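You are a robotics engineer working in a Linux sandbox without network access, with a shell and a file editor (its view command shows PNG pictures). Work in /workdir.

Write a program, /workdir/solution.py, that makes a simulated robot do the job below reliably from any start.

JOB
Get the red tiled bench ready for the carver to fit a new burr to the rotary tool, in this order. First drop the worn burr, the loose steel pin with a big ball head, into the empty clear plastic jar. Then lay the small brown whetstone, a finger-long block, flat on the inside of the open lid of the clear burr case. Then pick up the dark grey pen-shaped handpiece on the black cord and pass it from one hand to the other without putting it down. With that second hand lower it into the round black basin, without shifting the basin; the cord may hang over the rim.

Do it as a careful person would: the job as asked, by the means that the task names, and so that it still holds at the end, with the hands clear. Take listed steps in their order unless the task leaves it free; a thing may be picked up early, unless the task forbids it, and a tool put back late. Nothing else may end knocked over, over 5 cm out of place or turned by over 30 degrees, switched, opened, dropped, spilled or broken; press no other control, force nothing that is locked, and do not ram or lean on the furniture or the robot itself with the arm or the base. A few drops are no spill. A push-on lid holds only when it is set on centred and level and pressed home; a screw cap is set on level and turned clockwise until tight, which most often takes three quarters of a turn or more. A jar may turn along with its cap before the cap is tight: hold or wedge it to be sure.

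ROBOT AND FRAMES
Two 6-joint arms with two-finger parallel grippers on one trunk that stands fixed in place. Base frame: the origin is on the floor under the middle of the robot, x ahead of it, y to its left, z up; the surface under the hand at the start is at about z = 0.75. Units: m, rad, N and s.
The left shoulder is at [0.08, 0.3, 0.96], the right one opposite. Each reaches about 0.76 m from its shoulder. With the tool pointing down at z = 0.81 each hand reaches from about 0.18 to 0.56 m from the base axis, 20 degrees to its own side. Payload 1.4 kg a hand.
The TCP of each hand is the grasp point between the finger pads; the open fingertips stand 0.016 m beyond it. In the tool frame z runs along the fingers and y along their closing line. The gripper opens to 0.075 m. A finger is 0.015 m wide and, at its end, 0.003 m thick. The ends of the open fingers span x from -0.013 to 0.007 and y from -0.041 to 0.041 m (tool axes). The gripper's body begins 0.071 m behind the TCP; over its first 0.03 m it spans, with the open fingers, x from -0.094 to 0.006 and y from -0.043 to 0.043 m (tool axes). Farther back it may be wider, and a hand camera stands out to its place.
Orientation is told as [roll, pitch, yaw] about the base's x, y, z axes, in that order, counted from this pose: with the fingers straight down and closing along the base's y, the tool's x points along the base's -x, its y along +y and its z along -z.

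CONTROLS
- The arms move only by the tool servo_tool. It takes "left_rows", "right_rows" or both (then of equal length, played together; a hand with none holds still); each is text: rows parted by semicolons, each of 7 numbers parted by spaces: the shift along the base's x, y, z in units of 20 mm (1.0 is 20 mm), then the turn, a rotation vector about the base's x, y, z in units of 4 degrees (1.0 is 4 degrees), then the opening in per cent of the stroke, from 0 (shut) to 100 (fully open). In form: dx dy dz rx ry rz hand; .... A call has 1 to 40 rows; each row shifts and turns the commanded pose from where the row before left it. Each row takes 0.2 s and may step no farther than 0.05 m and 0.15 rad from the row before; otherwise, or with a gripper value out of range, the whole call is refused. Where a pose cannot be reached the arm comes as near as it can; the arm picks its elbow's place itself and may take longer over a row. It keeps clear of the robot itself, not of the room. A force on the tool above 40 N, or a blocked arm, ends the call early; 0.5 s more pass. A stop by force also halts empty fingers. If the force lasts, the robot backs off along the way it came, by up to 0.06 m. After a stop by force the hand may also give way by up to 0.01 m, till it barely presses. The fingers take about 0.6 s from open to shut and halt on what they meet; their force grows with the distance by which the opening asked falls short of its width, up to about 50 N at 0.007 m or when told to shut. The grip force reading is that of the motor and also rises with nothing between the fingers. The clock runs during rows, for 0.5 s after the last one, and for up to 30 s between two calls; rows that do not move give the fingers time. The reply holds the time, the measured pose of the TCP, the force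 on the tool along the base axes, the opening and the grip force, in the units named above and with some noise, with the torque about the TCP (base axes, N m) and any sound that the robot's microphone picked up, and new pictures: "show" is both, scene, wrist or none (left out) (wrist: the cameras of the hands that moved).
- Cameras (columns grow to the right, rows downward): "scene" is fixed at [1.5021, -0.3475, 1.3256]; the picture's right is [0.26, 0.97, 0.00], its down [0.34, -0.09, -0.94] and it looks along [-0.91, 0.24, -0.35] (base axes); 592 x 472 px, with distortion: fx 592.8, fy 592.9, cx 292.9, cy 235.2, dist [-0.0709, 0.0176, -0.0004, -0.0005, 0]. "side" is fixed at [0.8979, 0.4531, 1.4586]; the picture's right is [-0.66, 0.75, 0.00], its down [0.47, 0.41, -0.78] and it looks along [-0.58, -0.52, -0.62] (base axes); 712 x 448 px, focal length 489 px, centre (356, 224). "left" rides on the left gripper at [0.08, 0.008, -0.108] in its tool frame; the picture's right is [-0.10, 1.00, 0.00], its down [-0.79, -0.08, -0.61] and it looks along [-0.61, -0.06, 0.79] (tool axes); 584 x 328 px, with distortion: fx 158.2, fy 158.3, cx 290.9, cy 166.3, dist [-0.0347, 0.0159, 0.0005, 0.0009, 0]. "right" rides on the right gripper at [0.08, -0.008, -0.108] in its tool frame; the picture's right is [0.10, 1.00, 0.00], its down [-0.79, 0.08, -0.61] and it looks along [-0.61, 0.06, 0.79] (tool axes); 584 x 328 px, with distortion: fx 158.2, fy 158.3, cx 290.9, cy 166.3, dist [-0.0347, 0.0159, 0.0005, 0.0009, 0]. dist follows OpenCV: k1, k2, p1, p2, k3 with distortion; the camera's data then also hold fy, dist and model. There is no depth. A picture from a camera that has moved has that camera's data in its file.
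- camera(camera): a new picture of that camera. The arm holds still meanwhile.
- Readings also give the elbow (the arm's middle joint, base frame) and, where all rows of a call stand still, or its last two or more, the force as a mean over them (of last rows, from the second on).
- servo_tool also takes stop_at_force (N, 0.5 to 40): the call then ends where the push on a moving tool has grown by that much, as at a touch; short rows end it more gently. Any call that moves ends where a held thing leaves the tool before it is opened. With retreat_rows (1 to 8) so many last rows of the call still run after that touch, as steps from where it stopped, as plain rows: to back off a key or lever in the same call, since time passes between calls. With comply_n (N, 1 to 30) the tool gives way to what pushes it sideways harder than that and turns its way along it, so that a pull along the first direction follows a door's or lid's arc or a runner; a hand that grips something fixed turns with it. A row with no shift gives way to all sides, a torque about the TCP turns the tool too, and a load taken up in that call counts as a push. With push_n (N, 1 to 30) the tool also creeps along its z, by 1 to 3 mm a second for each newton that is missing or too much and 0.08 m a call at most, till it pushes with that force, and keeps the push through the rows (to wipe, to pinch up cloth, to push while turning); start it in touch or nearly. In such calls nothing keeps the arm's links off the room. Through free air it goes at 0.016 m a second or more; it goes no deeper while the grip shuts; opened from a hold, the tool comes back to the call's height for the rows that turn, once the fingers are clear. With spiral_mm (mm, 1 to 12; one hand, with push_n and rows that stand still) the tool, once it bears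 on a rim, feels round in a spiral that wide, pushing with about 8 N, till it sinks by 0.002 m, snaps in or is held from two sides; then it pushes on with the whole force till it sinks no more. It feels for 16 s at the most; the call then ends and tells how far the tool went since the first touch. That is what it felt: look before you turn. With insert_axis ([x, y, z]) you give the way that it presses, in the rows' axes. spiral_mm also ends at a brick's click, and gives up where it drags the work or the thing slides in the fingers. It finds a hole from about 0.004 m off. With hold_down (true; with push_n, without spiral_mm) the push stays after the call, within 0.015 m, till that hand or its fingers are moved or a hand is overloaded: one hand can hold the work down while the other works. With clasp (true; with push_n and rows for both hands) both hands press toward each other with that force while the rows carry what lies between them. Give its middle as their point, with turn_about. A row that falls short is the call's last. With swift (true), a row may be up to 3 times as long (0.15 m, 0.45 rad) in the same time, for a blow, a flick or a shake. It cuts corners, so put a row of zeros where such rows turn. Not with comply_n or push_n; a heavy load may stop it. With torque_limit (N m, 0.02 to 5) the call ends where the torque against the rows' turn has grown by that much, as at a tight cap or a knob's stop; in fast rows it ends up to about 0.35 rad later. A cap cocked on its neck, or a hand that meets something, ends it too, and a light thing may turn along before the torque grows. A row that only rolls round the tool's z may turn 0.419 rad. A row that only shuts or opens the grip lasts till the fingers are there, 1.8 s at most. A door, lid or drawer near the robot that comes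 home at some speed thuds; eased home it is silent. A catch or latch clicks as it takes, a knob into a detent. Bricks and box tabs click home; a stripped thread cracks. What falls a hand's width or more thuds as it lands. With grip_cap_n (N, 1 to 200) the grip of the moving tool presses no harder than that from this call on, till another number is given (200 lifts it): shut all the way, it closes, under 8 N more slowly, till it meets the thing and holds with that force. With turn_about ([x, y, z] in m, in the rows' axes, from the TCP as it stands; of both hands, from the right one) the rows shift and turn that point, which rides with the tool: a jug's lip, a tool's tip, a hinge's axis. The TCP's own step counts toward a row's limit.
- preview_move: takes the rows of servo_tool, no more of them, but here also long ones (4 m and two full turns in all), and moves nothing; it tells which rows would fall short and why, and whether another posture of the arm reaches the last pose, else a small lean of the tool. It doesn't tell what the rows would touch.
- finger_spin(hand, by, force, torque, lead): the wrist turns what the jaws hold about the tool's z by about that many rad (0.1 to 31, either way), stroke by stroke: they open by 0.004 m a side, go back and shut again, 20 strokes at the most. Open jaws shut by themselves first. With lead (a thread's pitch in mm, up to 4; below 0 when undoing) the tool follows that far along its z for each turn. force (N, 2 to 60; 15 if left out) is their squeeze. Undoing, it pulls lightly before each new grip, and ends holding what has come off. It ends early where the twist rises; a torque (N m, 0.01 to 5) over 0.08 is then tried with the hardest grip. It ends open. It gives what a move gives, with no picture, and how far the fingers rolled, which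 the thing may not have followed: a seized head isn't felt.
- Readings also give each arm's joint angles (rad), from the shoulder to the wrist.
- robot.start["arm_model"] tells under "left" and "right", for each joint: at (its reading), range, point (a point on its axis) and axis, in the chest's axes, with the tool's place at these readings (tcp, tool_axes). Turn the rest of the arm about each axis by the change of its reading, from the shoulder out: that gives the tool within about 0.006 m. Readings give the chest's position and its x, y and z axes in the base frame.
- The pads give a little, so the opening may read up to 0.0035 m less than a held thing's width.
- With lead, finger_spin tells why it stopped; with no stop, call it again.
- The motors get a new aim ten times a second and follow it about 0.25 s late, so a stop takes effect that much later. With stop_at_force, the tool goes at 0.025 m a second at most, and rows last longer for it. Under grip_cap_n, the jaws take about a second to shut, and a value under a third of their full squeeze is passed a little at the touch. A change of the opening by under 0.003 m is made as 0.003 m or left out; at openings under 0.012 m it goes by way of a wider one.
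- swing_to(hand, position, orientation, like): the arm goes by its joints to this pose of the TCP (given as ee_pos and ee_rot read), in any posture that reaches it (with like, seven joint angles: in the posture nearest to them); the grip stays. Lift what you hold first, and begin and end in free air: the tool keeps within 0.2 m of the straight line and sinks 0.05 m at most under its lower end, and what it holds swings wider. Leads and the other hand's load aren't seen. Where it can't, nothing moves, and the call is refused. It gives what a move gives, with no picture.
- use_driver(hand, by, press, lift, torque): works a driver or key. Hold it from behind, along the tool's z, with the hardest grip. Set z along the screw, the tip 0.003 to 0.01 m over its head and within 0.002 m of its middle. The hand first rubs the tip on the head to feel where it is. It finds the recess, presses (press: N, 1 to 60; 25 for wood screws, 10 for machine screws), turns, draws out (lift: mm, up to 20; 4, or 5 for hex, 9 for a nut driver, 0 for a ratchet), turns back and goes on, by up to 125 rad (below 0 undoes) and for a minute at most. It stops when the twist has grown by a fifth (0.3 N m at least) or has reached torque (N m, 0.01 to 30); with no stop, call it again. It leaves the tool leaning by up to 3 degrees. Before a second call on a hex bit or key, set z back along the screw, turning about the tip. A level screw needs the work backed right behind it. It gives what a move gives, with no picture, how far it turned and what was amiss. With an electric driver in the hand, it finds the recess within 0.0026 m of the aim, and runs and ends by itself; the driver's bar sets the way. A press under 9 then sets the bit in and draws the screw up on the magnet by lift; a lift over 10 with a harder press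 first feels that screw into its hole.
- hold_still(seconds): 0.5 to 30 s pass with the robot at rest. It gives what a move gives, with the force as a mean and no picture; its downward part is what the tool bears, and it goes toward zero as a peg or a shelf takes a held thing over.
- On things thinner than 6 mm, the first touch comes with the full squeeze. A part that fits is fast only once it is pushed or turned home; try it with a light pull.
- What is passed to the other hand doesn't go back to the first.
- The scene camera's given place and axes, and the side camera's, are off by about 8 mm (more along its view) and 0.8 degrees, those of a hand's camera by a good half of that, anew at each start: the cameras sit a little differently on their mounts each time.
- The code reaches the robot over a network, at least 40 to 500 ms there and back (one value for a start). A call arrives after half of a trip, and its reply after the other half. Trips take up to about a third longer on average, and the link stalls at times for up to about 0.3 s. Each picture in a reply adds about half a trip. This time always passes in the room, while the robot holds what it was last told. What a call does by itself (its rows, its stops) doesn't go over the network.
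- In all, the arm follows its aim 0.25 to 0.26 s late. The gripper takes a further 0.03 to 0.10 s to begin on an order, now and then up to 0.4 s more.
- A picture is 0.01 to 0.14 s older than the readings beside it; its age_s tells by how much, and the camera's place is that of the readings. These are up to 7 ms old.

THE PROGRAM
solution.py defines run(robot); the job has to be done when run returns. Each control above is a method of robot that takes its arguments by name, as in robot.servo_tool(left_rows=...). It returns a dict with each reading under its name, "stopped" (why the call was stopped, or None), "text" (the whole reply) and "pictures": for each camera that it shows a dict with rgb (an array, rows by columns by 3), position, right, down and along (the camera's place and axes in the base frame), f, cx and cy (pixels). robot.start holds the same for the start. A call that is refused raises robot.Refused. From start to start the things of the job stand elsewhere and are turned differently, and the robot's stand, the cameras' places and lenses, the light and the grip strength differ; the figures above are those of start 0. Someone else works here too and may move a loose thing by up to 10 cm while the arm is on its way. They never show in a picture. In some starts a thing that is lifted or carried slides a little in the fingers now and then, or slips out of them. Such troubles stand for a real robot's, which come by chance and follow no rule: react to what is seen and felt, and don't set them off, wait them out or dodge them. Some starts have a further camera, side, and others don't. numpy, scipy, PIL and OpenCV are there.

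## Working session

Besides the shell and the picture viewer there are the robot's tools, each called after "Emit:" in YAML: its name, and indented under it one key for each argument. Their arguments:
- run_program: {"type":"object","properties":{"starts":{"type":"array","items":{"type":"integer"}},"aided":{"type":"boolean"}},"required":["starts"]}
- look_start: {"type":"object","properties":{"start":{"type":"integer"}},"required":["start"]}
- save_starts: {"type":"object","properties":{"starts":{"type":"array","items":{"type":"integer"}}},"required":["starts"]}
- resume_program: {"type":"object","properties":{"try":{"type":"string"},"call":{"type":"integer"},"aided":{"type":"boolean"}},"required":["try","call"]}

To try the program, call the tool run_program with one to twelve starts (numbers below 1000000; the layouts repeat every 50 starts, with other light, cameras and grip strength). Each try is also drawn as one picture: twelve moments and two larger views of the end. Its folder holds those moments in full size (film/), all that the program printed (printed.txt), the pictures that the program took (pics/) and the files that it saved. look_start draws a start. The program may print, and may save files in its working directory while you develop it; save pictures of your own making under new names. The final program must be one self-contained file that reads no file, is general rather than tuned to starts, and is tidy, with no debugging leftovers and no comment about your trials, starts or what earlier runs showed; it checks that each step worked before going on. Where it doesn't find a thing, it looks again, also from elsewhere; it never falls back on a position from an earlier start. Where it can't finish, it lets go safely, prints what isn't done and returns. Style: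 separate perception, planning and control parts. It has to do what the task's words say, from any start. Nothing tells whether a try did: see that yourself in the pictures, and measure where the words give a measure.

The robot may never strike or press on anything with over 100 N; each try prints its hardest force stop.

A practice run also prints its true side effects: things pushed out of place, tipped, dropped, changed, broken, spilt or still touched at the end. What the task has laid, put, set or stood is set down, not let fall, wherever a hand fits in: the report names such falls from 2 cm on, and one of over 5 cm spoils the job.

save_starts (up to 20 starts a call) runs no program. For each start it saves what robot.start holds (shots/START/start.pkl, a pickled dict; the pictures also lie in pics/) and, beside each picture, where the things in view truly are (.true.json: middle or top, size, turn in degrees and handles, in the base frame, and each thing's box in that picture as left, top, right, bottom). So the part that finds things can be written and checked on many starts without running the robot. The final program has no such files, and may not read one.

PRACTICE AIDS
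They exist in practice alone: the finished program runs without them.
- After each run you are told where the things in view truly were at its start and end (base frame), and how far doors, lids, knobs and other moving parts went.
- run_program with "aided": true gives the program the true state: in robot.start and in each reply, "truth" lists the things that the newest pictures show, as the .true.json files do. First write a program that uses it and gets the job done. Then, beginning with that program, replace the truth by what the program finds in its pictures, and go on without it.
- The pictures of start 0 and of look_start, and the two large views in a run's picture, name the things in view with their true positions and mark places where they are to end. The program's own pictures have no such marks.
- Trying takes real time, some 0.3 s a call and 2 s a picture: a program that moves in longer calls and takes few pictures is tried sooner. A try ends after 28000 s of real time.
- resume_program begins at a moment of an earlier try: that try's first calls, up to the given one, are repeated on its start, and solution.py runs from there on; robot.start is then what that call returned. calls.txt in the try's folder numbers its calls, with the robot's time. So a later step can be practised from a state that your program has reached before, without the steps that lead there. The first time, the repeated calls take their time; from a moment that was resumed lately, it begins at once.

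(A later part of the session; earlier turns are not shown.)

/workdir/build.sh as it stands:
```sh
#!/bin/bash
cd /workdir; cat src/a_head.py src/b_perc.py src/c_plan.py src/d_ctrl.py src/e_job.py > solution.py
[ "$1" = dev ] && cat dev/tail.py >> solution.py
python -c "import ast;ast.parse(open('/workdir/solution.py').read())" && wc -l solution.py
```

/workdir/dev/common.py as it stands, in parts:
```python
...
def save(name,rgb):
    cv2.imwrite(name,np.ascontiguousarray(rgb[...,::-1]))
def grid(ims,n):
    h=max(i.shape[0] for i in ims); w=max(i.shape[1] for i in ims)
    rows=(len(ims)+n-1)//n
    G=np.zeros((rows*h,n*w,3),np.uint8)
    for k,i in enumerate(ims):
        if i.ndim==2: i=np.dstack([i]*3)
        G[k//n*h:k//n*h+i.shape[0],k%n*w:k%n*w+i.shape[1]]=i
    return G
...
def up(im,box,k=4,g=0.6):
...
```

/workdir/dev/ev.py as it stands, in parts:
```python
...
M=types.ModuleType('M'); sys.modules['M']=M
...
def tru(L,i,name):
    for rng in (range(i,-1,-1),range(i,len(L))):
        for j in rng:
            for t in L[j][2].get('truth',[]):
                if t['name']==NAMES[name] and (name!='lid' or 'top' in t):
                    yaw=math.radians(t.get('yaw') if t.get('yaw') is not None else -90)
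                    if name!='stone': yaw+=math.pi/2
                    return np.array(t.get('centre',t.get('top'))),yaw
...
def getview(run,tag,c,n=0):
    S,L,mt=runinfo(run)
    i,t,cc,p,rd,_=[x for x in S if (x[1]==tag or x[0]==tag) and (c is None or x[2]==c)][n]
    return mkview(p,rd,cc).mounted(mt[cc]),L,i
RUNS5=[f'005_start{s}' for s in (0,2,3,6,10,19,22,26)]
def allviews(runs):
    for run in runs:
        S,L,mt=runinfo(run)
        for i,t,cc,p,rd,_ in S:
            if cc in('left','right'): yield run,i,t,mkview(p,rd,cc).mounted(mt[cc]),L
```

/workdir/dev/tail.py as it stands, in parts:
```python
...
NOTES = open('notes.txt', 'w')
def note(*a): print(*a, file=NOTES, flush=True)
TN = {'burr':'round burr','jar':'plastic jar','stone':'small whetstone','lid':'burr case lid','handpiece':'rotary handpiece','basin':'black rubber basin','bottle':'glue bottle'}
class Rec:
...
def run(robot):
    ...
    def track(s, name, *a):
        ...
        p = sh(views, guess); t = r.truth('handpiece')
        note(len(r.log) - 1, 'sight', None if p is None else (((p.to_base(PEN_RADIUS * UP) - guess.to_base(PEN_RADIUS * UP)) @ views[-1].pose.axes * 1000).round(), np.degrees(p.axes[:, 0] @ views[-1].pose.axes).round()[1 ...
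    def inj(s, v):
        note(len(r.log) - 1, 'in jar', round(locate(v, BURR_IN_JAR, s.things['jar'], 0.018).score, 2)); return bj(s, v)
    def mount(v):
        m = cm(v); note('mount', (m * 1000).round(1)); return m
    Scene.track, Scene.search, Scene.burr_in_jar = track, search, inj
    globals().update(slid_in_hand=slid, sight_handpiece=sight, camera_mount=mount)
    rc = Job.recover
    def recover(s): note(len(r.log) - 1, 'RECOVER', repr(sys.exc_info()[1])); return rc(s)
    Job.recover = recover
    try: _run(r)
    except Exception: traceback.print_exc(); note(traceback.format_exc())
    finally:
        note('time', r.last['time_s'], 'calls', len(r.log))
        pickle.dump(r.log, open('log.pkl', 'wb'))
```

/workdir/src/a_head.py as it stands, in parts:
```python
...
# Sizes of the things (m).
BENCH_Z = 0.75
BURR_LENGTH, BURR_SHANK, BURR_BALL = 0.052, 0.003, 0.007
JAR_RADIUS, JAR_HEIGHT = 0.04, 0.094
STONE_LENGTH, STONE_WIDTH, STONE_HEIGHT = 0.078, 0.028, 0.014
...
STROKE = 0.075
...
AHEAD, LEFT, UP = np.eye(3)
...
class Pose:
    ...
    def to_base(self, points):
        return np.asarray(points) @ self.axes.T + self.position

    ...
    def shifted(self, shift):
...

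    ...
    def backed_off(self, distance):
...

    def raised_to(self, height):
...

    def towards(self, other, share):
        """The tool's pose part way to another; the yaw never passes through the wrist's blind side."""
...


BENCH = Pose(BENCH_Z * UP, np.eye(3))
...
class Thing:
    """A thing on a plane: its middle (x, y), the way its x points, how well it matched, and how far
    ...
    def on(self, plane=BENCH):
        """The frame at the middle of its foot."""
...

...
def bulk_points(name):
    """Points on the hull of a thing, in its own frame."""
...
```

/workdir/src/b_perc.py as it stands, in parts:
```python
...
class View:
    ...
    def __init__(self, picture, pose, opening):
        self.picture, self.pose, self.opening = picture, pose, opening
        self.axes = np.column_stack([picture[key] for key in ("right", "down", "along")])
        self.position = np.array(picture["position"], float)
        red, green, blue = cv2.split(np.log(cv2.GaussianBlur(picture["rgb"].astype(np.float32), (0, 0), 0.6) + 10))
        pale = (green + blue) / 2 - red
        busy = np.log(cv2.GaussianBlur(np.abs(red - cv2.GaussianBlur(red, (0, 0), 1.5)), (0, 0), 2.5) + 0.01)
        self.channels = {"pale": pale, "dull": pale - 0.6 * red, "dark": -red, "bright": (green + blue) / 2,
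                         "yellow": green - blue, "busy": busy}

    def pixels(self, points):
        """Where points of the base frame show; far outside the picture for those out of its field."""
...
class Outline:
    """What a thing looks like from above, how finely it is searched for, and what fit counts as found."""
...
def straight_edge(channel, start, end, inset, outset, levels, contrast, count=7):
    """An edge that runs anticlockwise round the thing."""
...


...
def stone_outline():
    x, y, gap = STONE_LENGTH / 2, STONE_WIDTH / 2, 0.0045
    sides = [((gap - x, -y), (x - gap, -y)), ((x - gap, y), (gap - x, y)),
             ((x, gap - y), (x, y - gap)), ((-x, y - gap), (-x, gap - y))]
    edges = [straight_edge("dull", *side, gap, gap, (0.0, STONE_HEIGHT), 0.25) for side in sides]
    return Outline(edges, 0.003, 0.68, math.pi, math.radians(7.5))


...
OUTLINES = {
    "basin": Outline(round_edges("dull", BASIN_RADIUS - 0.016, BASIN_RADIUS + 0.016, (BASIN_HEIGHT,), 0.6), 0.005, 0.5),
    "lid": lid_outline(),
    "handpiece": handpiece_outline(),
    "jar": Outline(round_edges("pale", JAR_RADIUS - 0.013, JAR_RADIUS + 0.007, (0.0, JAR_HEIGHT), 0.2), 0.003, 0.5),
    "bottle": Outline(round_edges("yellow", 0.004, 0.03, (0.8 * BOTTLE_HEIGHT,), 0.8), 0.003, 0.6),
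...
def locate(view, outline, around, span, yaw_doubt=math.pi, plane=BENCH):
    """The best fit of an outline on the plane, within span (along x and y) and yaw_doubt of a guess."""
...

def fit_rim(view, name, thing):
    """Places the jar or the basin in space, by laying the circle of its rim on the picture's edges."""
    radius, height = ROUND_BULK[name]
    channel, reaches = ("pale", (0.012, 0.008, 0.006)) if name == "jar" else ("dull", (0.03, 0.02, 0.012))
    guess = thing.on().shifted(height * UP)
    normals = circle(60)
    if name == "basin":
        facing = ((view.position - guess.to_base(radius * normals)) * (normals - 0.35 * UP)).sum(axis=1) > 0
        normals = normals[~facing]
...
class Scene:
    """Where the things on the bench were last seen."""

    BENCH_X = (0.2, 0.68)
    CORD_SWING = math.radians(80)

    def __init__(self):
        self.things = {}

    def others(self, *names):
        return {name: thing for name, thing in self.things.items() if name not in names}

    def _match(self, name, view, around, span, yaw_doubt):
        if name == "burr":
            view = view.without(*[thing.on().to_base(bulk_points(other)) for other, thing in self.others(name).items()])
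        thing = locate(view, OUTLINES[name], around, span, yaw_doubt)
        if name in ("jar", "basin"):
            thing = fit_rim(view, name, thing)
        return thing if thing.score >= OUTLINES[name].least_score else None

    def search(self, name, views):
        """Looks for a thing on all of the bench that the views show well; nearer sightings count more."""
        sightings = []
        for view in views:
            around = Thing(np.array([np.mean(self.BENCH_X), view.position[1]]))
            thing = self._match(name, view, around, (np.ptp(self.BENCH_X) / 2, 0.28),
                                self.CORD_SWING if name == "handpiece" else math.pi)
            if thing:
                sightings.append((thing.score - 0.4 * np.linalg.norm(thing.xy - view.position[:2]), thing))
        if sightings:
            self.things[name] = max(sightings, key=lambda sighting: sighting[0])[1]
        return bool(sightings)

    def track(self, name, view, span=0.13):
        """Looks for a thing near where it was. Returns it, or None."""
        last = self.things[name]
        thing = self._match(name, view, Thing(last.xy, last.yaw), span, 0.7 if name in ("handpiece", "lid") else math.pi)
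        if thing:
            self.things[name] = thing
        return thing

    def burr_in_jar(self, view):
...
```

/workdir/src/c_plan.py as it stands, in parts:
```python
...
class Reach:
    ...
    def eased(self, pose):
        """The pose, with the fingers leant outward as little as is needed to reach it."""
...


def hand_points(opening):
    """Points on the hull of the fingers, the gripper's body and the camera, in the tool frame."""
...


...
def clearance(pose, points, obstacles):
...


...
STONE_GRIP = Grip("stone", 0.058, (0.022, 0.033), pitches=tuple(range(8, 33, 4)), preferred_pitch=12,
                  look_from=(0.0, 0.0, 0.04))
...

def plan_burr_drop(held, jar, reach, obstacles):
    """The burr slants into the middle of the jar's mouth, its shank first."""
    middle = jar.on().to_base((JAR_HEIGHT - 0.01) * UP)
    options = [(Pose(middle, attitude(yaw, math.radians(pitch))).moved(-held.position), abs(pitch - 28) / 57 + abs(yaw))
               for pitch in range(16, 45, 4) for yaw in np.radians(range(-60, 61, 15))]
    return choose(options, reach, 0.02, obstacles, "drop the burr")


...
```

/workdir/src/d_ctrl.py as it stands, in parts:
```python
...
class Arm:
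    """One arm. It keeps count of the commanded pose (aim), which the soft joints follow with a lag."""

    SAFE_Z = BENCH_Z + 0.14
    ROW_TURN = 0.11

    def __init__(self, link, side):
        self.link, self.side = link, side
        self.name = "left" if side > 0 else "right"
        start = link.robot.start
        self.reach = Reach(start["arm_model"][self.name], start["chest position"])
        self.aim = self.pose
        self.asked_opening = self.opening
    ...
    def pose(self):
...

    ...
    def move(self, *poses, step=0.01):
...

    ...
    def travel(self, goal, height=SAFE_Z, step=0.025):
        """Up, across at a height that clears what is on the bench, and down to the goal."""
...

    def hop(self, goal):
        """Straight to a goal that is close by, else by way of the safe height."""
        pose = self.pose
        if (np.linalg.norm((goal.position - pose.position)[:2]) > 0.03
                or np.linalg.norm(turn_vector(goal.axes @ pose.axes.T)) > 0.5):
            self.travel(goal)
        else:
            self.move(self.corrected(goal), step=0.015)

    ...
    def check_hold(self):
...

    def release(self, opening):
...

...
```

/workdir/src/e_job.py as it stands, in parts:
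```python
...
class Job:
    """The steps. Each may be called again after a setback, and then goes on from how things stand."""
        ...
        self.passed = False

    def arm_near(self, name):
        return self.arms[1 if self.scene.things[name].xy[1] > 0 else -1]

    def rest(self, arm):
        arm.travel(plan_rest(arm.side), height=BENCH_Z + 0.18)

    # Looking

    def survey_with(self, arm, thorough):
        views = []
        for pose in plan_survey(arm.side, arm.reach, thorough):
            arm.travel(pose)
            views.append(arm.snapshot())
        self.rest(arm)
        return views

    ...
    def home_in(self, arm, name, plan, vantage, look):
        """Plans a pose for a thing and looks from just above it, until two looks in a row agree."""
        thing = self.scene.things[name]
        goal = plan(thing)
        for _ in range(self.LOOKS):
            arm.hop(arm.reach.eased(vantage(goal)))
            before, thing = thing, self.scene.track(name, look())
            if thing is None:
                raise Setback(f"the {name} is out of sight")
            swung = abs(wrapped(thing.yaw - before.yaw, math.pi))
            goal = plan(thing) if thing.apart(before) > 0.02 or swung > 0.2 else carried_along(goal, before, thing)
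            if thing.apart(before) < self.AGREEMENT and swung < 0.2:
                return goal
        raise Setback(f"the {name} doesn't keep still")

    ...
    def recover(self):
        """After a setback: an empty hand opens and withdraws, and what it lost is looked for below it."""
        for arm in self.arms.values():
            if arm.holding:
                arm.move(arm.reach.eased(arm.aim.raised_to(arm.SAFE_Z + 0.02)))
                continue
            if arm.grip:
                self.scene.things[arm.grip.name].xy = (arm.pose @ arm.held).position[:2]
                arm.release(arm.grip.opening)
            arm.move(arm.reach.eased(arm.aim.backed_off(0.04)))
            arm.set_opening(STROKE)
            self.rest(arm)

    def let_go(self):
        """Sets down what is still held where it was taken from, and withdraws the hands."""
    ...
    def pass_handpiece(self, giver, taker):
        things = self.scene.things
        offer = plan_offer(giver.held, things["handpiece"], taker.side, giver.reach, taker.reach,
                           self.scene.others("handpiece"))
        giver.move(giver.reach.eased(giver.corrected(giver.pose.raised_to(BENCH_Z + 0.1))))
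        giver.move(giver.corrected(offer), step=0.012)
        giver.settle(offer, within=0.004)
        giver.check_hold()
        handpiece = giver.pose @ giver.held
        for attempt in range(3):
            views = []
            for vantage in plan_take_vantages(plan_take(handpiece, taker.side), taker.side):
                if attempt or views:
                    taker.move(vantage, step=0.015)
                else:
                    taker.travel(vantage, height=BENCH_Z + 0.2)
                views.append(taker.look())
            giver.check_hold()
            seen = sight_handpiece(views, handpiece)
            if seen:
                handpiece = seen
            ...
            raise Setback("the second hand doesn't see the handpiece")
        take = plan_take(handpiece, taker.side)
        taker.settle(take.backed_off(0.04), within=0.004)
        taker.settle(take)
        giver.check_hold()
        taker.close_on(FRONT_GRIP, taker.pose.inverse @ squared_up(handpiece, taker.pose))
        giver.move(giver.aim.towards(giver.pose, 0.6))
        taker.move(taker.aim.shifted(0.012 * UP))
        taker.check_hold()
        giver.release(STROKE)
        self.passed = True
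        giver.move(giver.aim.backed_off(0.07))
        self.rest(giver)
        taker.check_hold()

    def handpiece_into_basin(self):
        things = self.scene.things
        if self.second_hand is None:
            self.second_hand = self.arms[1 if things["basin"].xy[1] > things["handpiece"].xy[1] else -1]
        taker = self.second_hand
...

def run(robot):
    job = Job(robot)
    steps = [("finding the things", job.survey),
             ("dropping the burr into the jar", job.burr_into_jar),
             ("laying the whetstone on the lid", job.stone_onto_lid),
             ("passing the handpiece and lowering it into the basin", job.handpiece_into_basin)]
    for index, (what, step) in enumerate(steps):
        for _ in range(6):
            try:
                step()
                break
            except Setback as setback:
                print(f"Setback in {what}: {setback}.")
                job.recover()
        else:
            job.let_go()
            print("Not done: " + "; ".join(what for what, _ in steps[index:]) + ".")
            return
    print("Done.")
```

View /tmp/a.png

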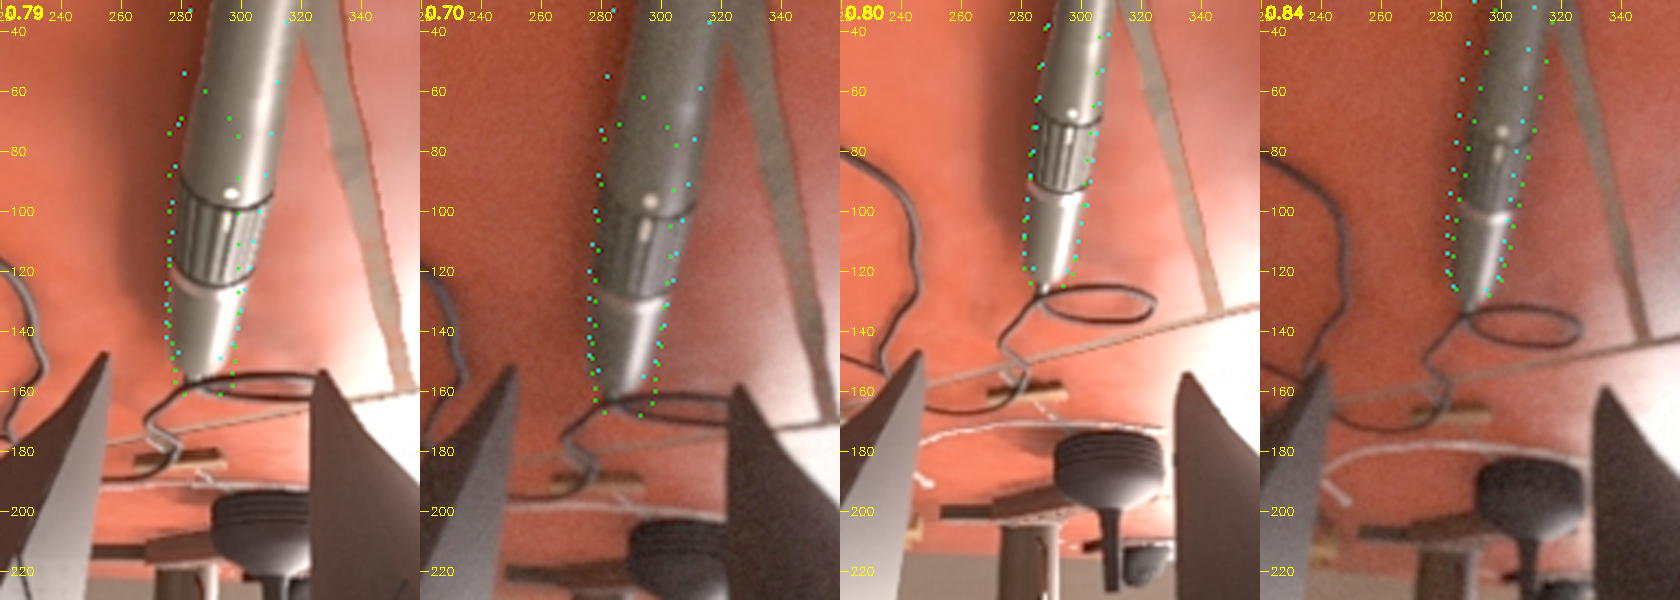

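```bash
cd /workdir && python - <<'E'
import re
def sub(f,a,b):
    s=open(f).read(); assert s.count(a)==1,(f,a,s.count(a)); open(f,'w').write(s.replace(a,b))
P='src/b_perc.py'
sub(P,'"dull": pale - 0.6 * red','"dull": pale - 0.9 * red')
sub(P,'''def fit_rim(view, name, thing):''','''def fit_size(view, outline, thing):
    """Refines a fit by letting the bench seem nearer or farther, as it does when the hand's tilt is read wrongly."""
    rises = np.linspace(-0.025, 0.025, 7)
    fits = [locate(view, outline, thing, 0.03, 0.25, BENCH.shifted(rise * UP)) for rise in rises]
    scores = np.array([fit.score for fit in fits]) - 100 * rises ** 2
    weights = np.exp((scores - scores.max()) / 0.025)
    return Thing(weights @ [fit.xy for fit in fits] / weights.sum(), fits[scores.argmax()].yaw, scores.max())


def fit_rim(view, name, thing):''')
sub(P,'''        if name in ("jar", "basin"):
            thing = fit_rim(view, name, thing)
        return thing if thing.score >= OUTLINES[name].least_score else None
''','''        if name in ("jar", "basin"):
            return fit_rim(view, name, thing)
        return fit_size(view, OUTLINES[name], thing) if name == "stone" else thing
''')
sub(P,'''            if thing:
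                sightings''','''            if thing.score >= OUTLINES[name].least_score:
                sightings''')
sub(P,'''    def track(self, name, view, span=0.13):
        """Looks for a thing near where it was. Returns it, or None."""
        last = self.things[name]
        thing = self._match(name, view, Thing(last.xy, last.yaw), span, 0.7 if name in ("handpiece", "lid") else math.pi)
        if thing:
            self.things[name] = thing
        return thing
''','''    def track(self, name, view):
        """Looks for a thing where it was, and around there for a clearly better fit. Returns it, or None."""
        last = self.things[name]
        yaw_doubt = 0.7 if name in ("handpiece", "lid") else math.pi
        near, around = (self._match(name, view, last, span, yaw_doubt) for span in (0.02, 0.13))
        thing = around if around.score > near.score + 0.08 and around.xy[0] > self.BENCH_X[0] else near
        if thing.score < OUTLINES[name].least_score:
            return None
        self.things[name] = thing
        return thing
''')
sub(P,'BENCH_X = (0.2, 0.68)','BENCH_X = (0.23, 0.69)')
sub(P,'Outline(edges, 0.003, 0.68, math.pi, math.radians(7.5))','Outline(edges, 0.003, 0.72, math.pi, math.radians(7.5))')
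C='src/c_plan.py'
sub(C,'''def plan_burr_drop(''','''def plan_carry_height(start, goal, points, obstacles):
    """The lowest height at which the hand and its load pass over what is on the way."""
    for height in np.arange(BENCH_Z + 0.05, SAFE_Z, 0.02):
        ends = [pose.raised_to(height) for pose in (start, goal)]
        if all(clearance(ends[0].towards(ends[1], share), points, obstacles) > 0.025 for share in np.linspace(0.1, 0.9, 12)):
            return height
    return SAFE_Z


def plan_burr_drop(''')
sub('src/a_head.py','BENCH_Z = 0.75\n','BENCH_Z = 0.75\nSAFE_Z = BENCH_Z + 0.14\n')
D='src/d_ctrl.py'
sub(D,'    SAFE_Z = BENCH_Z + 0.14\n','')
sub(D,'''    def hop(self, goal):
        """Straight to a goal that is close by, else by way of the safe height."""''','''    def hop(self, goal, height):
        """Straight to a goal that is close by, else by way of the height."""''')
sub(D,'            self.travel(goal)\n','            self.travel(goal, height)\n')
J='src/e_job.py'
sub(J,'''            arm.hop(arm.reach.eased(vantage(goal)))
''','''            self.approach(arm, arm.reach.eased(vantage(goal)))
''')
sub(J,'''    # Looking
''','''    def approach(self, arm, goal):
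        """Goes to a goal; the whetstone is carried no higher than it has to be."""
        height = SAFE_Z
        if arm.grip is STONE_GRIP:
            points = np.vstack([hand_points(arm.opening), arm.held.to_base(bulk_points("stone"))])
            height = plan_carry_height(arm.pose, goal, points, self.scene.others("stone"))
        arm.hop(goal, height)

    # Looking
''')
sub(J,'''        for arm in self.arms.values():
            if arm.holding:
                arm.move(arm.reach.eased(arm.aim.raised_to(arm.SAFE_Z + 0.02)))
                continue
''','''        if all(arm.holding for arm in self.arms.values()):
            self.leave_handpiece_to(self.second_hand)
        for arm in sorted(self.arms.values(), key=lambda arm: arm.holding):
            if arm.holding:
                arm.move(arm.reach.eased(arm.aim.shifted(0.035 * UP)))
                continue
''')
sub(J,'''        taker.check_hold()
        giver.release(STROKE)
        self.passed = True
        giver.move(giver.aim.backed_off(0.07))
        self.rest(giver)
        taker.check_hold()
''','''        taker.check_hold()
        self.leave_handpiece_to(taker)
        taker.check_hold()

    def leave_handpiece_to(self, taker):
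        giver = self.arms[-taker.side]
        giver.release(STROKE)
        self.passed = True
        giver.move(giver.aim.backed_off(0.07))
        self.rest(giver)
''')
sub(J,'''def run(robot):
    job = Job(robot)''','''def attempt(what, action):
    """Whether an action went through without a setback."""
    try:
        action()
    except Setback as setback:
        print(f"Setback in {what}: {setback}.")
        return False
    return True


def run(robot):
    job = Job(robot)''')
sub(J,'''            try:
                step()
                break
            except Setback as setback:
                print(f"Setback in {what}: {setback}.")
                job.recover()
        else:
            job.let_go()
''','''            if attempt(what, step):
                break
            attempt("withdrawing", job.recover)
        else:
            attempt("letting go", job.let_go)
''')
sub(J,'for attempt in range(3):','for round_ in range(3):')
sub(J,'if attempt or views:','if round_ or views:')
T='dev/tail.py'
sub(T,'''    rc = Job.recover
    def recover(s): note(len(r.log) - 1, 'RECOVER', repr(sys.exc_info()[1])); return rc(s)
    Job.recover = recover
''','''    def prnt(*a): note(len(r.log) - 1, '!!', *a); __builtins__['print'](*a) if isinstance(__builtins__, dict) else __builtins__.print(*a)
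    globals()['print'] = prnt
''')
sub(T,"def note(*a): print(*a, file=NOTES, flush=True)","def note(*a): NOTES.write(' '.join(map(str, a)) + '\\n'); NOTES.flush()")
E
./build.sh dev && cat > /tmp/a.py <<'E'
import sys; sys.path.insert(0,'/workdir/dev')
from ev import *
for name in ('basin','handpiece'):
  rows=[]
  for run,i,tag,v,L in allviews(RUNS5[::2]+['006_start56']):
    t=tru(L,i,name)
    if t is None or (name=='handpiece' and abs(t[0][2]-0.764)>0.003): continue
    uv=v.pixels(t[0][None])[0]
    if not(100<uv[0]<480 and 60<uv[1]<200) or np.linalg.norm(t[0]-v.position)>0.4 or i>130: continue
    if run=='006_start56' and i>60: continue
    out=[]
    for w in (0.6,0.9):
        v.channels=dict(v.channels); v.channels['dull']=(v.channels['pale']+w*v.channels['dark'])
        th=M.Scene()._match(name,v,M.Thing(t[0][:2]),0.1,0.7)
        out+=[th.score,np.linalg.norm(th.xy-t[0][:2])*1000]
    rows.append(out)
  R=np.array(rows); print(name,len(R),R.mean(0).round(2),np.median(R,0).round(2))
E
python /tmp/a.py
```

```text
1293 solution.py
basin 44 [ 0.56 17.95  0.58 20.45] [0.54 9.62 0.58 9.81]
handpiece 43 [ 0.77  9.86  0.83 12.93] [0.8  9.54 0.85 9.97]
```

Emit:
run_program:
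  starts: [50,56]
  aided: true

```text
start 50: the program ran to its end; ended at 429 s after 241 calls; force stops 0; side effects: none; picture: runs/007_start50/film.png
truly, at the start (base frame, m): round burr middle [0.406, -0.17, 0.753], turned -90.0 degrees; plastic jar top [0.5, -0.35, 0.753], turned -90.0 degrees; small whetstone middle [0.322, 0.265, 0.757], turned 94.0 degrees; burr case lid top [0.513, 0.23, 0.754], turned -90.0 degrees; rotary handpiece middle [0.54, -0.21, 0.763], turned -90.0 degrees; black rubber basin top [0.52, 0.02, 0.754], turned -90.0 degrees; plastic jar middle [0.5, -0.35, 0.797], turned -90.0 degrees; glue bottle middle [0.45, 0.45, 0.799], turned -90.0 degrees; burr case lid middle [0.513, 0.23, 0.753], turned to 180.0 degrees (shut 0.0, open 180.0); collet ring middle [0.541, -0.21, 0.763], turned to 0.0 degrees (shut 0.0, open 60.0); needle burr middle [0.591, 0.268, 0.771], turned -90.0 degrees; ball burr middle [0.591, 0.274, 0.771], turned -90.0 degrees; drum burr middle [0.593, 0.279, 0.772], turned -90.0 degrees; cone burr middle [0.593, 0.262, 0.772], turned -90.0 degrees; drum burr middle [0.59, 0.25, 0.77], turned -90.0 degrees; burr rack middle [0.58, 0.23, 0.762], turned to 38.7 degrees (shut 0.0, open 75.0)
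truly, at the end (base frame, m): plastic jar top [0.5, -0.35, 0.753], turned -90.0 degrees; small whetstone middle [0.513, 0.232, 0.761], turned 86.0 degrees; burr case lid top [0.532, 0.23, 0.754], turned -94.0 degrees; rotary handpiece middle [0.54, -0.21, 0.763], turned -90.0 degrees; black rubber basin top [0.52, 0.02, 0.754], turned -90.0 degrees; plastic jar middle [0.5, -0.35, 0.797], turned -90.0 degrees; glue bottle middle [0.45, 0.45, 0.799], turned -90.0 degrees; burr case lid middle [0.532, 0.23, 0.753], turned to 180.0 degrees (shut 0.0, open 180.0); collet ring middle [0.541, -0.21, 0.763], turned to 0.0 degrees (shut 0.0, open 60.0); marking scriber middle [0.38, 0.533, 0.759], turned -90.0 degrees; burr rack middle [0.599, 0.225, 0.762], turned to 35.2 degrees (shut 0.0, open 75.0); needle burr middle [0.614, 0.262, 0.77], turned -109.0 degrees; flame burr middle [0.612, 0.25, 0.769], turned -109.0 degrees; ball burr middle [0.614, 0.267, 0.77], turned -84.0 degrees; drum burr middle [0.611, 0.244, 0.769], turned -109.0 degrees; ball burr middle [0.61, 0.239, 0.768], turned -109.0 degrees
truly, parts that move: burr case lid turns from 0 (shut) to 180 (open) degrees: 180 at the start, 180 to 180 on the way, 180 at the end; collet ring turns from 0 (shut) to 60 (open) degrees: 0 at the start, 0 to 0 on the way, 0 at the end; burr rack turns from 0 (shut) to 75 (open) degrees: 38.7 at the start, 35.2 to 38.7 on the way, 35.2 at the end; burr case lid turns from 0 (shut) to 180 (open) degrees: 180 at the start, 180 to 180 on the way, 180 at the end; burr case lid turns from 0 (shut) to 180 (open) degrees: 180 at the start, 180 to 180 on the way, 180 at the end; burr case lid turns from 0 (shut) to 180 (open) degrees: 180 at the start, 180 to 180 on the way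, 180 at the end; burr case lid turns from 0 (shut) to 180 (open) degrees: 180 at the start, 180 to 180 on the way, 180 at the end; burr case lid turns from 0 (shut) to 180 (open) degrees: 180 at the start, 180 to 180 on the way, 180 at the end
Setback in laying the whetstone on the lid: the whetstone doesn't lie on the lid.
Setback in laying the whetstone on the lid: the stone is nowhere to be seen.
Setback in laying the whetstone on the lid: there is no clear pose within reach to take the stone.
Setback in laying the whetstone on the lid: the left arm stopped: stopped in row 6 (left hand): the arm was blocked (hand on something outside); the commanded pose is now the measured one.
Setback in laying the whetstone on the lid: the lid is out of sight.
Setback in laying the whetstone on the lid: the lid is out of sight.
Not done: laying the whetstone on the lid; passing the handpiece and lowering it into the basin.

start 56: the program ran to its end; ended at 292 s after 176 calls; force stops 0; side effects: none; picture: runs/007_start56/film.png
truly, at the start (base frame, m): round burr middle [0.356, -0.17, 0.753], turned -90.0 degrees; plastic jar top [0.45, -0.35, 0.753], turned -90.0 degrees; small whetstone middle [0.334, 0.334, 0.757], turned 14.0 degrees; burr case lid top [0.463, 0.23, 0.754], turned -90.0 degrees; rotary handpiece middle [0.49, -0.21, 0.763], turned -90.0 degrees; black rubber basin top [0.47, 0.02, 0.754], turned -90.0 degrees; glue bottle middle [0.4, 0.45, 0.799], turned -90.0 degrees; burr case lid middle [0.463, 0.23, 0.753], turned to 180.0 degrees (shut 0.0, open 180.0); burr rack middle [0.53, 0.23, 0.762], turned to 38.7 degrees (shut 0.0, open 75.0); drum burr middle [0.543, 0.221, 0.772], turned -90.0 degrees; flame burr middle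 [0.543, 0.198, 0.772], turned -90.0 degrees; drum burr middle [0.539, 0.192, 0.769], turned -90.0 degrees; ball burr middle [0.542, 0.186, 0.771], turned -90.0 degrees; burr case middle [0.54, 0.23, 0.756], turned -90.0 degrees; collet ring middle [0.491, -0.21, 0.763], turned to 0.0 degrees (shut 0.0, open 60.0); needle burr middle [0.543, 0.181, 0.772], turned -90.0 degrees
truly, at the end (base frame, m): round burr middle [0.452, -0.351, 0.757], turned -99.0 degrees; plastic jar top [0.45, -0.35, 0.753], turned -90.0 degrees; small whetstone middle [0.466, 0.232, 0.761], turned -85.0 degrees; burr case lid top [0.463, 0.23, 0.754], turned -90.0 degrees; rotary handpiece middle [0.49, -0.21, 0.763], turned -90.0 degrees; black rubber basin top [0.47, 0.02, 0.754], turned -90.0 degrees; plastic jar middle [0.45, -0.35, 0.797], turned -90.0 degrees; glue bottle middle [0.4, 0.45, 0.799], turned -90.0 degrees; burr case lid middle [0.463, 0.23, 0.753], turned to 180.0 degrees (shut 0.0, open 180.0); collet ring middle [0.491, -0.21, 0.763], turned to 0.0 degrees (shut 0.0, open 60.0); needle burr middle [0.542, 0.268, 0.77], turned -90.0 degrees; ball burr middle [0.542, 0.273, 0.77], turned -90.0 degrees; drum burr middle [0.544, 0.279, 0.772], turned -90.0 degrees; flame burr middle [0.541, 0.256, 0.769], turned -90.0 degrees; cone burr middle [0.544, 0.262, 0.772], turned -90.0 degrees; drum burr middle [0.541, 0.25, 0.769], turned -90.0 degrees
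truly, parts that move: burr case lid turns from 0 (shut) to 180 (open) degrees: 180 at the start, 180 to 180 on the way, 180 at the end; burr rack turns from 0 (shut) to 75 (open) degrees: 38.7 at the start, 36.6 to 38.7 on the way, 36.6 at the end; collet ring turns from 0 (shut) to 60 (open) degrees: 0 at the start, 0 to 0 on the way, 0 at the end
Setback in laying the whetstone on the lid: the whetstone doesn't lie on the lid.
Setback in laying the whetstone on the lid: the stone is out of sight.
Setback in laying the whetstone on the lid: the stone isn't in the left hand.
Setback in laying the whetstone on the lid: the stone is out of sight.
Setback in laying the whetstone on the lid: the stone is out of sight.
Setback in laying the whetstone on the lid: the stone is out of sight.
Not done: laying the whetstone on the lid; passing the handpiece and lowering it into the basin.
```

```bash
cd /workdir && sed -n '/in jar/,$p' runs/007_start50/notes.txt | cut -c1-130 | head -48; echo; sed -n '/in jar/,$p' runs/007_start56/notes.txt | cut -c1-130 | head -24
```

```text
64 in jar 1.0
68 track lid find [0.509 0.23 ] -1 s=0.97 rise=0 err=[-4. -0.] -1
70 track stone pick/find [0.32  0.268] -86 s=0.98 rise=0 err=[-2.  3.] -0
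72 track stone pick/home_in [0.322 0.267] -86 s=0.99 rise=0 err=[0. 2.] -0
83 track stone pick [0.321 0.266] -85 s=0.98 rise=0 err=[-1.  1.] 1
86 slid stone [ 1. -0. 16.] by -1.3 op 0.0274
88 slid stone [ 1. -0. 16.] by 0.1 op 0.027
88 track lid home_in/look_past_load [0.513 0.229] -2 s=0.67 rise=0 err=[-0. -1.] -2
97 slid stone [ 5. -0. 15.] by -3.8 op 0.027
97 track lid look_past_load [0.511 0.234] -4 s=0.55 rise=0 err=[-2.  4.] -4
102 track stone stone_onto_lid NONE
102 !! Setback in laying the whetstone on the lid: the whetstone doesn't lie on the lid.
110 track lid find [0.513 0.23 ] -1 s=0.81 rise=0 err=[-0. -0.] -1
111 track stone pick/find NONE
113 track stone pick/find NONE
115 track stone pick/find NONE
117 track stone pick/find NONE
119 track stone pick/find NONE
128 search stone NONE
128 !! Setback in laying the whetstone on the lid: the stone is nowhere to be seen.
136 track lid find [0.512 0.229] -1 s=0.81 rise=0 err=[-1. -1.] -1
138 track stone pick/find NONE
140 track stone pick/find NONE
142 track stone pick/find NONE
144 track stone pick/find NONE
146 track stone pick/find [0.6   0.255] 134 s=0.73 rise=0 err=[90. 29.] 46
146 !! Setback in laying the whetstone on the lid: there is no clear pose within reach to take the stone.
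154 track lid find [0.512 0.229] -1 s=0.83 rise=0 err=[-1. -1.] -1
156 track stone pick/find NONE
158 track stone pick/find [0.683 0.272] 120 s=0.77 rise=0 err=[173.  46.] 32
160 track stone pick/home_in [0.703 0.245] 136 s=0.76 rise=0 err=[193.  19.] 48
161 STOP stone_onto_lid/pick/home_in/approach stopped in row 6 (left hand): the arm was blocked (hand on something outside); the c
161 !! Setback in laying the whetstone on the lid: the left arm stopped: stopped in row 6 (left hand): the arm was blocked (hand o
169 track lid find [0.512 0.229] -1 s=0.82 rise=0 err=[-1. -1.] -1
171 track stone pick/find NONE
173 track stone pick/find NONE
175 track stone pick/find NONE
177 track stone pick/find NONE
179 track stone pick/find NONE
188 search stone [0.497 0.23 ] 77 s=0.73 rise=0 err=[-13.   4.] -11
190 track stone pick/home_in [0.501 0.205] 82 s=0.90 rise=0 err=[ -9. -21.] -6
192 track stone pick/home_in [0.502 0.206] 84 s=0.90 rise=0 err=[ -8. -20.] -4
208 track stone pick [0.504 0.212] 85 s=0.91 rise=0 err=[ -6. -14.] -3
211 slid stone [-23.  -0.  21.] by 23.0 op 0.0296
213 slid stone [ 0. -0. 16.] by -23.5 op 0.0296
213 track lid home_in/look_past_load NONE
213 !! Setback in laying the whetstone on the lid: the lid is out of sight.
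219 slid stone [ 0. -0. 16.] by 0.2 op 0.0296

41 in jar 1.0
45 track lid find [0.448 0.226] 4 s=0.97 rise=0 err=[-15.  -4.] 4
47 track stone pick/find [0.322 0.323] 19 s=0.98 rise=0 err=[-12. -11.] 5
49 track stone pick/home_in [0.336 0.327] 17 s=0.85 rise=0 err=[ 2. -7.] 3
51 track stone pick/home_in [0.337 0.329] 18 s=0.89 rise=0 err=[ 3. -5.] 4
65 track stone pick [0.344 0.333] 25 s=0.80 rise=0 err=[10. -1.] 11
68 slid stone [ 6. -0. 13.] by -6.8 op 0.0273
70 slid stone [ 6. -0. 13.] by unseen op 0.0273
70 track lid home_in/look_past_load [0.454 0.236] 3 s=0.76 rise=0 err=[-9.  6.] 3
72 slid stone [ 6. -0. 13.] by unseen op 0.0273
72 track lid home_in/look_past_load [0.455 0.238] 1 s=0.73 rise=0 err=[-8.  8.] 1
82 slid stone [29. -0.  1.] by -25.7 op 0.0273
82 track lid look_past_load [0.457 0.245] 1 s=0.54 rise=0 err=[-6. 15.] 1
87 track stone stone_onto_lid NONE
87 !! Setback in laying the whetstone on the lid: the whetstone doesn't lie on the lid.
95 track lid find [0.455 0.223] 5 s=0.82 rise=0 err=[-8. -7.] 5
96 track stone pick/find NONE
98 track stone pick/find [0.44  0.229] 96 s=0.72 rise=0 err=[-22.  -1.] 6
100 track stone pick/home_in NONE
100 !! Setback in laying the whetstone on the lid: the stone is out of sight.
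108 track lid find [0.453 0.226] 5 s=0.80 rise=0 err=[-10.  -4.] 5
110 track stone pick/find NONE
112 track stone pick/find [0.438 0.23 ] 96 s=0.74 rise=0 err=[-24.  -0.] 6
114 track stone pick/home_in [0.437 0.234] 97 s=0.73 rise=0 err=[-25.   4.] 7
```

```bash
cd /workdir && cat > /tmp/a.py <<'E'
import sys; sys.path.insert(0,'/workdir/dev')
from ev import *
ims=[];ims2=[]
for run,i in (('007_start50',102),('007_start56',87),('007_start56',82)):
    v,L,i=getview(run,i,None); t=tru(L,i,'stone')
    ims.append(up(v.picture['rgb'],(220,60,380,190),3,1))
    for ch in ('dull','dark'):
        c=np.nan_to_num(v.channels[ch],nan=np.nanmedian(v.channels[ch]))[60:190,220:380]; c=((c-np.median(c))*200+100).clip(0,255).astype(np.uint8)
        ims.append(cv2.resize(c,None,fx=3,fy=3))
save('/tmp/a.png',grid(ims,3))
E
python /tmp/a.py
```

```text
(no output)
```

View /tmp/a.png

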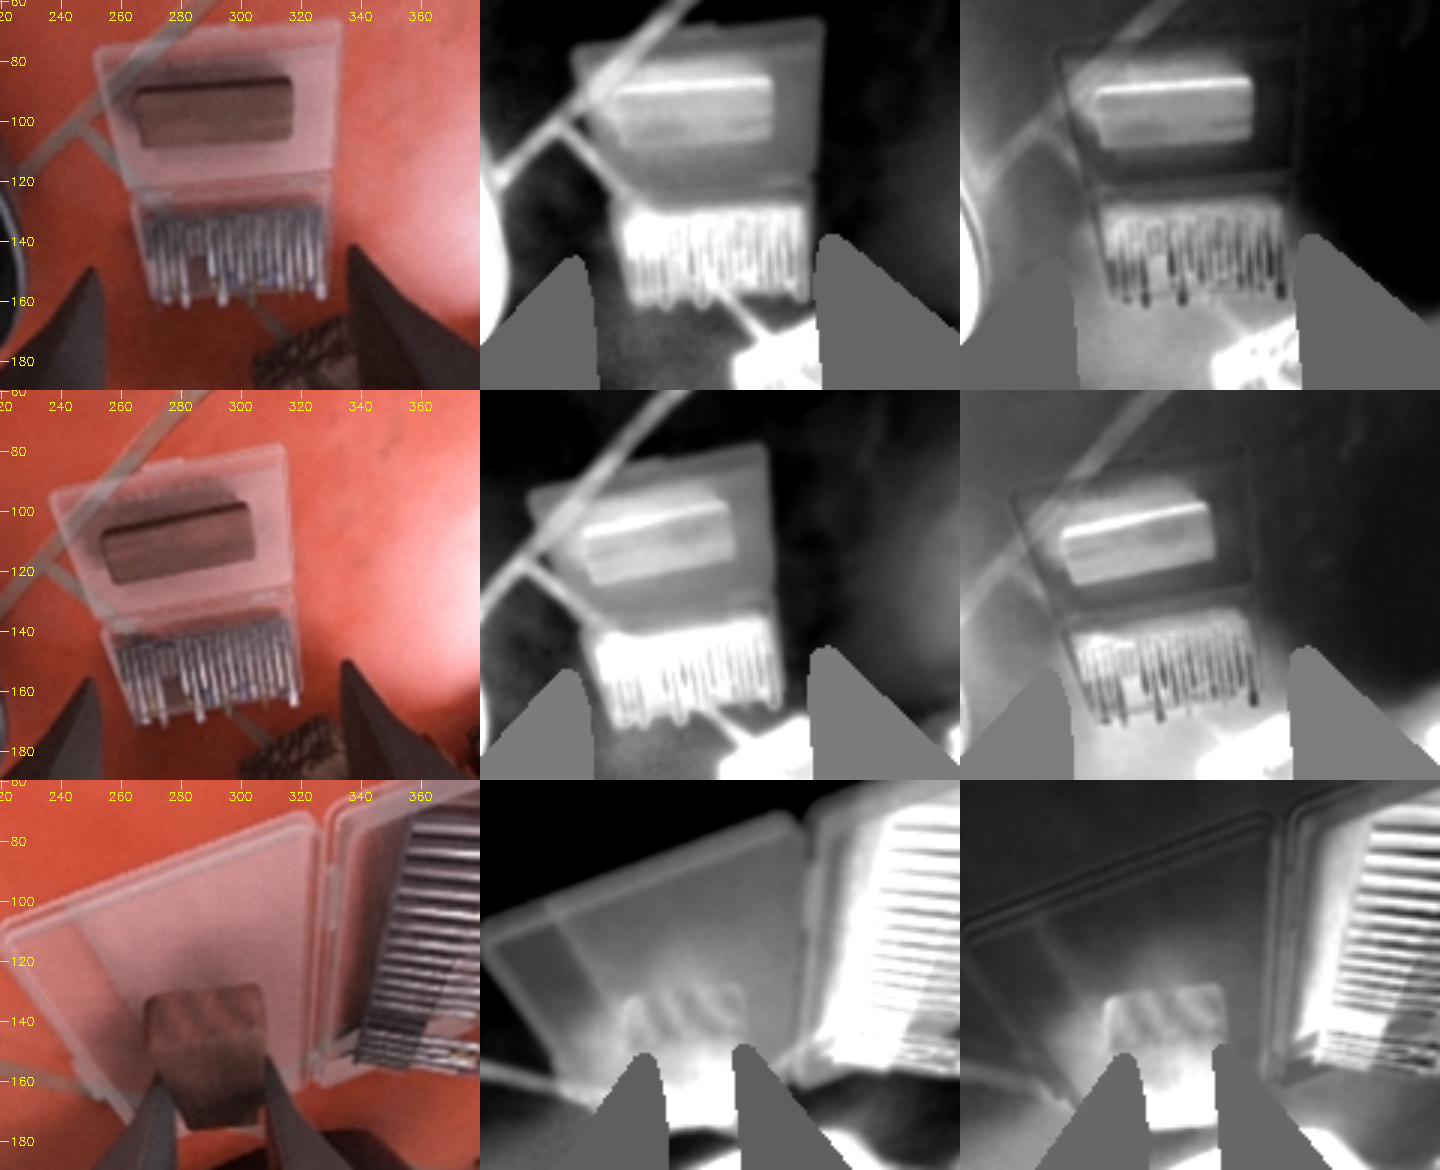

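```bash
cd /workdir && cat > /tmp/a.py <<'E'
import sys; sys.path.insert(0,'/workdir/dev')
from ev import *
def so(ins,outs,ch='dull',con=0.25,lv=(0.0,M.STONE_HEIGHT)):
    x,y=M.STONE_LENGTH/2,M.STONE_WIDTH/2; g=0.0045
    sides = [((g - x, -y), (x - g, -y)), ((x - g, y), (g - x, y)),((x, g - y), (x, y - g)), ((-x, y - g), (-x, g - y))]
    return M.Outline([M.straight_edge(ch,*s,ins,outs,lv,con) for s in sides],0.003,0.6,math.pi,math.radians(7.5))
O=[so(.0045,.0045),so(.0045,.011,'dark',0.15),so(.0045,.0045,'dark',0.12,(0.014,)),so(.004,.013,'dark',0.15,(0.014,)),so(.004,.005,'yellow',0.05,(0.0,0.014))]
cases=[(r,'lid check') for r in RUNS5]+[('007_start50',102),('007_start56',87),('007_start56',95),('007_start50',110)]+[('007_start50',68),('007_start56',45),('006_start50',67)]
for run,i in cases:
    v,L,i=getview(run,i,None); t=tru(L,i,'stone'); tl=tru(L,i,'lid')
    lid=M.locate(v,M.OUTLINES['lid'],M.Thing(tl[0][:2],tl[1]),0.03,0.3)
    P=lid.on().shifted(0.004*M.UP)
    tt=(t[0]-tl[0])[:2]
    s=run[4:]+' %d'%i
    for o in O:
        th=M.locate(v,o,M.Thing(np.zeros(2),math.pi/2),0.02,0.5,P)
        s+=' | %.2f %3.0f %3.0f'%(th.score,*((th.xy-tt)*1000).clip(-99,99))
    print(s)
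E
python /tmp/a.py
```

```text
start0 75 | 0.64  -2  -1 | 0.99  -2   0 | 0.97  -3   0 | 0.99  -4   1 | 0.83  -1   2
start2 73 | 0.62 -23  -9 | 0.99 -10  -4 | 0.93  -9  -4 | 1.00 -11  -4 | 0.73  -7  -1
start3 77 | 0.52 -26  -7 | 0.99 -16  -2 | 0.96 -16  -2 | 1.00 -18  -1 | 0.70 -11   1
start6 75 | 0.67   4  -3 | 0.99   3  -2 | 0.99   4  -2 | 0.99   2  -2 | 0.71   7   1
start10 77 | 0.71 -21  -7 | 0.99 -16  -5 | 0.93 -17  -5 | 0.99 -17  -5 | 0.78 -10  -1
start19 73 | 0.68  -3   1 | 0.99  -3   2 | 0.99  -5   2 | 1.00  -5   3 | 0.83  -2   1
start22 76 | 0.66 -12  -3 | 0.99 -13  -2 | 0.98 -12  -3 | 0.99 -14   0 | 0.81  -9  -1
start26 77 | 0.46  99 -35 | 0.13  99 -48 | 0.15  99 -58 | 0.08  99 -56 | 0.16  99 -53
start50 102 | 0.61 -12  -6 | 0.99  -7  -3 | 0.93  -8  -3 | 0.99  -9  -3 | 0.79  -2   0
start56 87 | 0.67  -6  -0 | 0.99  -7  -0 | 0.98  -6   0 | 1.00  -8   1 | 0.75  -3   2
start56 95 | 0.67  -6  -0 | 0.99  -7  -0 | 0.98  -7   1 | 1.00  -8   1 | 0.76  -3   2
start50 110 | 0.58 -13  -6 | 0.99  -8  -2 | 0.94  -9  -2 | 0.99  -9  -1 | 0.79  -2  -0
start50 68 | 0.40  99 -57 | 0.14  99 -29 | 0.26  99 -22 | 0.14  99 -27 | 0.08  99 -41
start56 45 | 0.38  99 -99 | 0.17  99 -92 | 0.25  99 -91 | 0.15  99 -91 | 0.16  99 -99
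start50 67 | 0.38  99 -57 | 0.20  99 -20 | 0.17  99 -29 | 0.15  99 -23 | 0.21  99 -35
```

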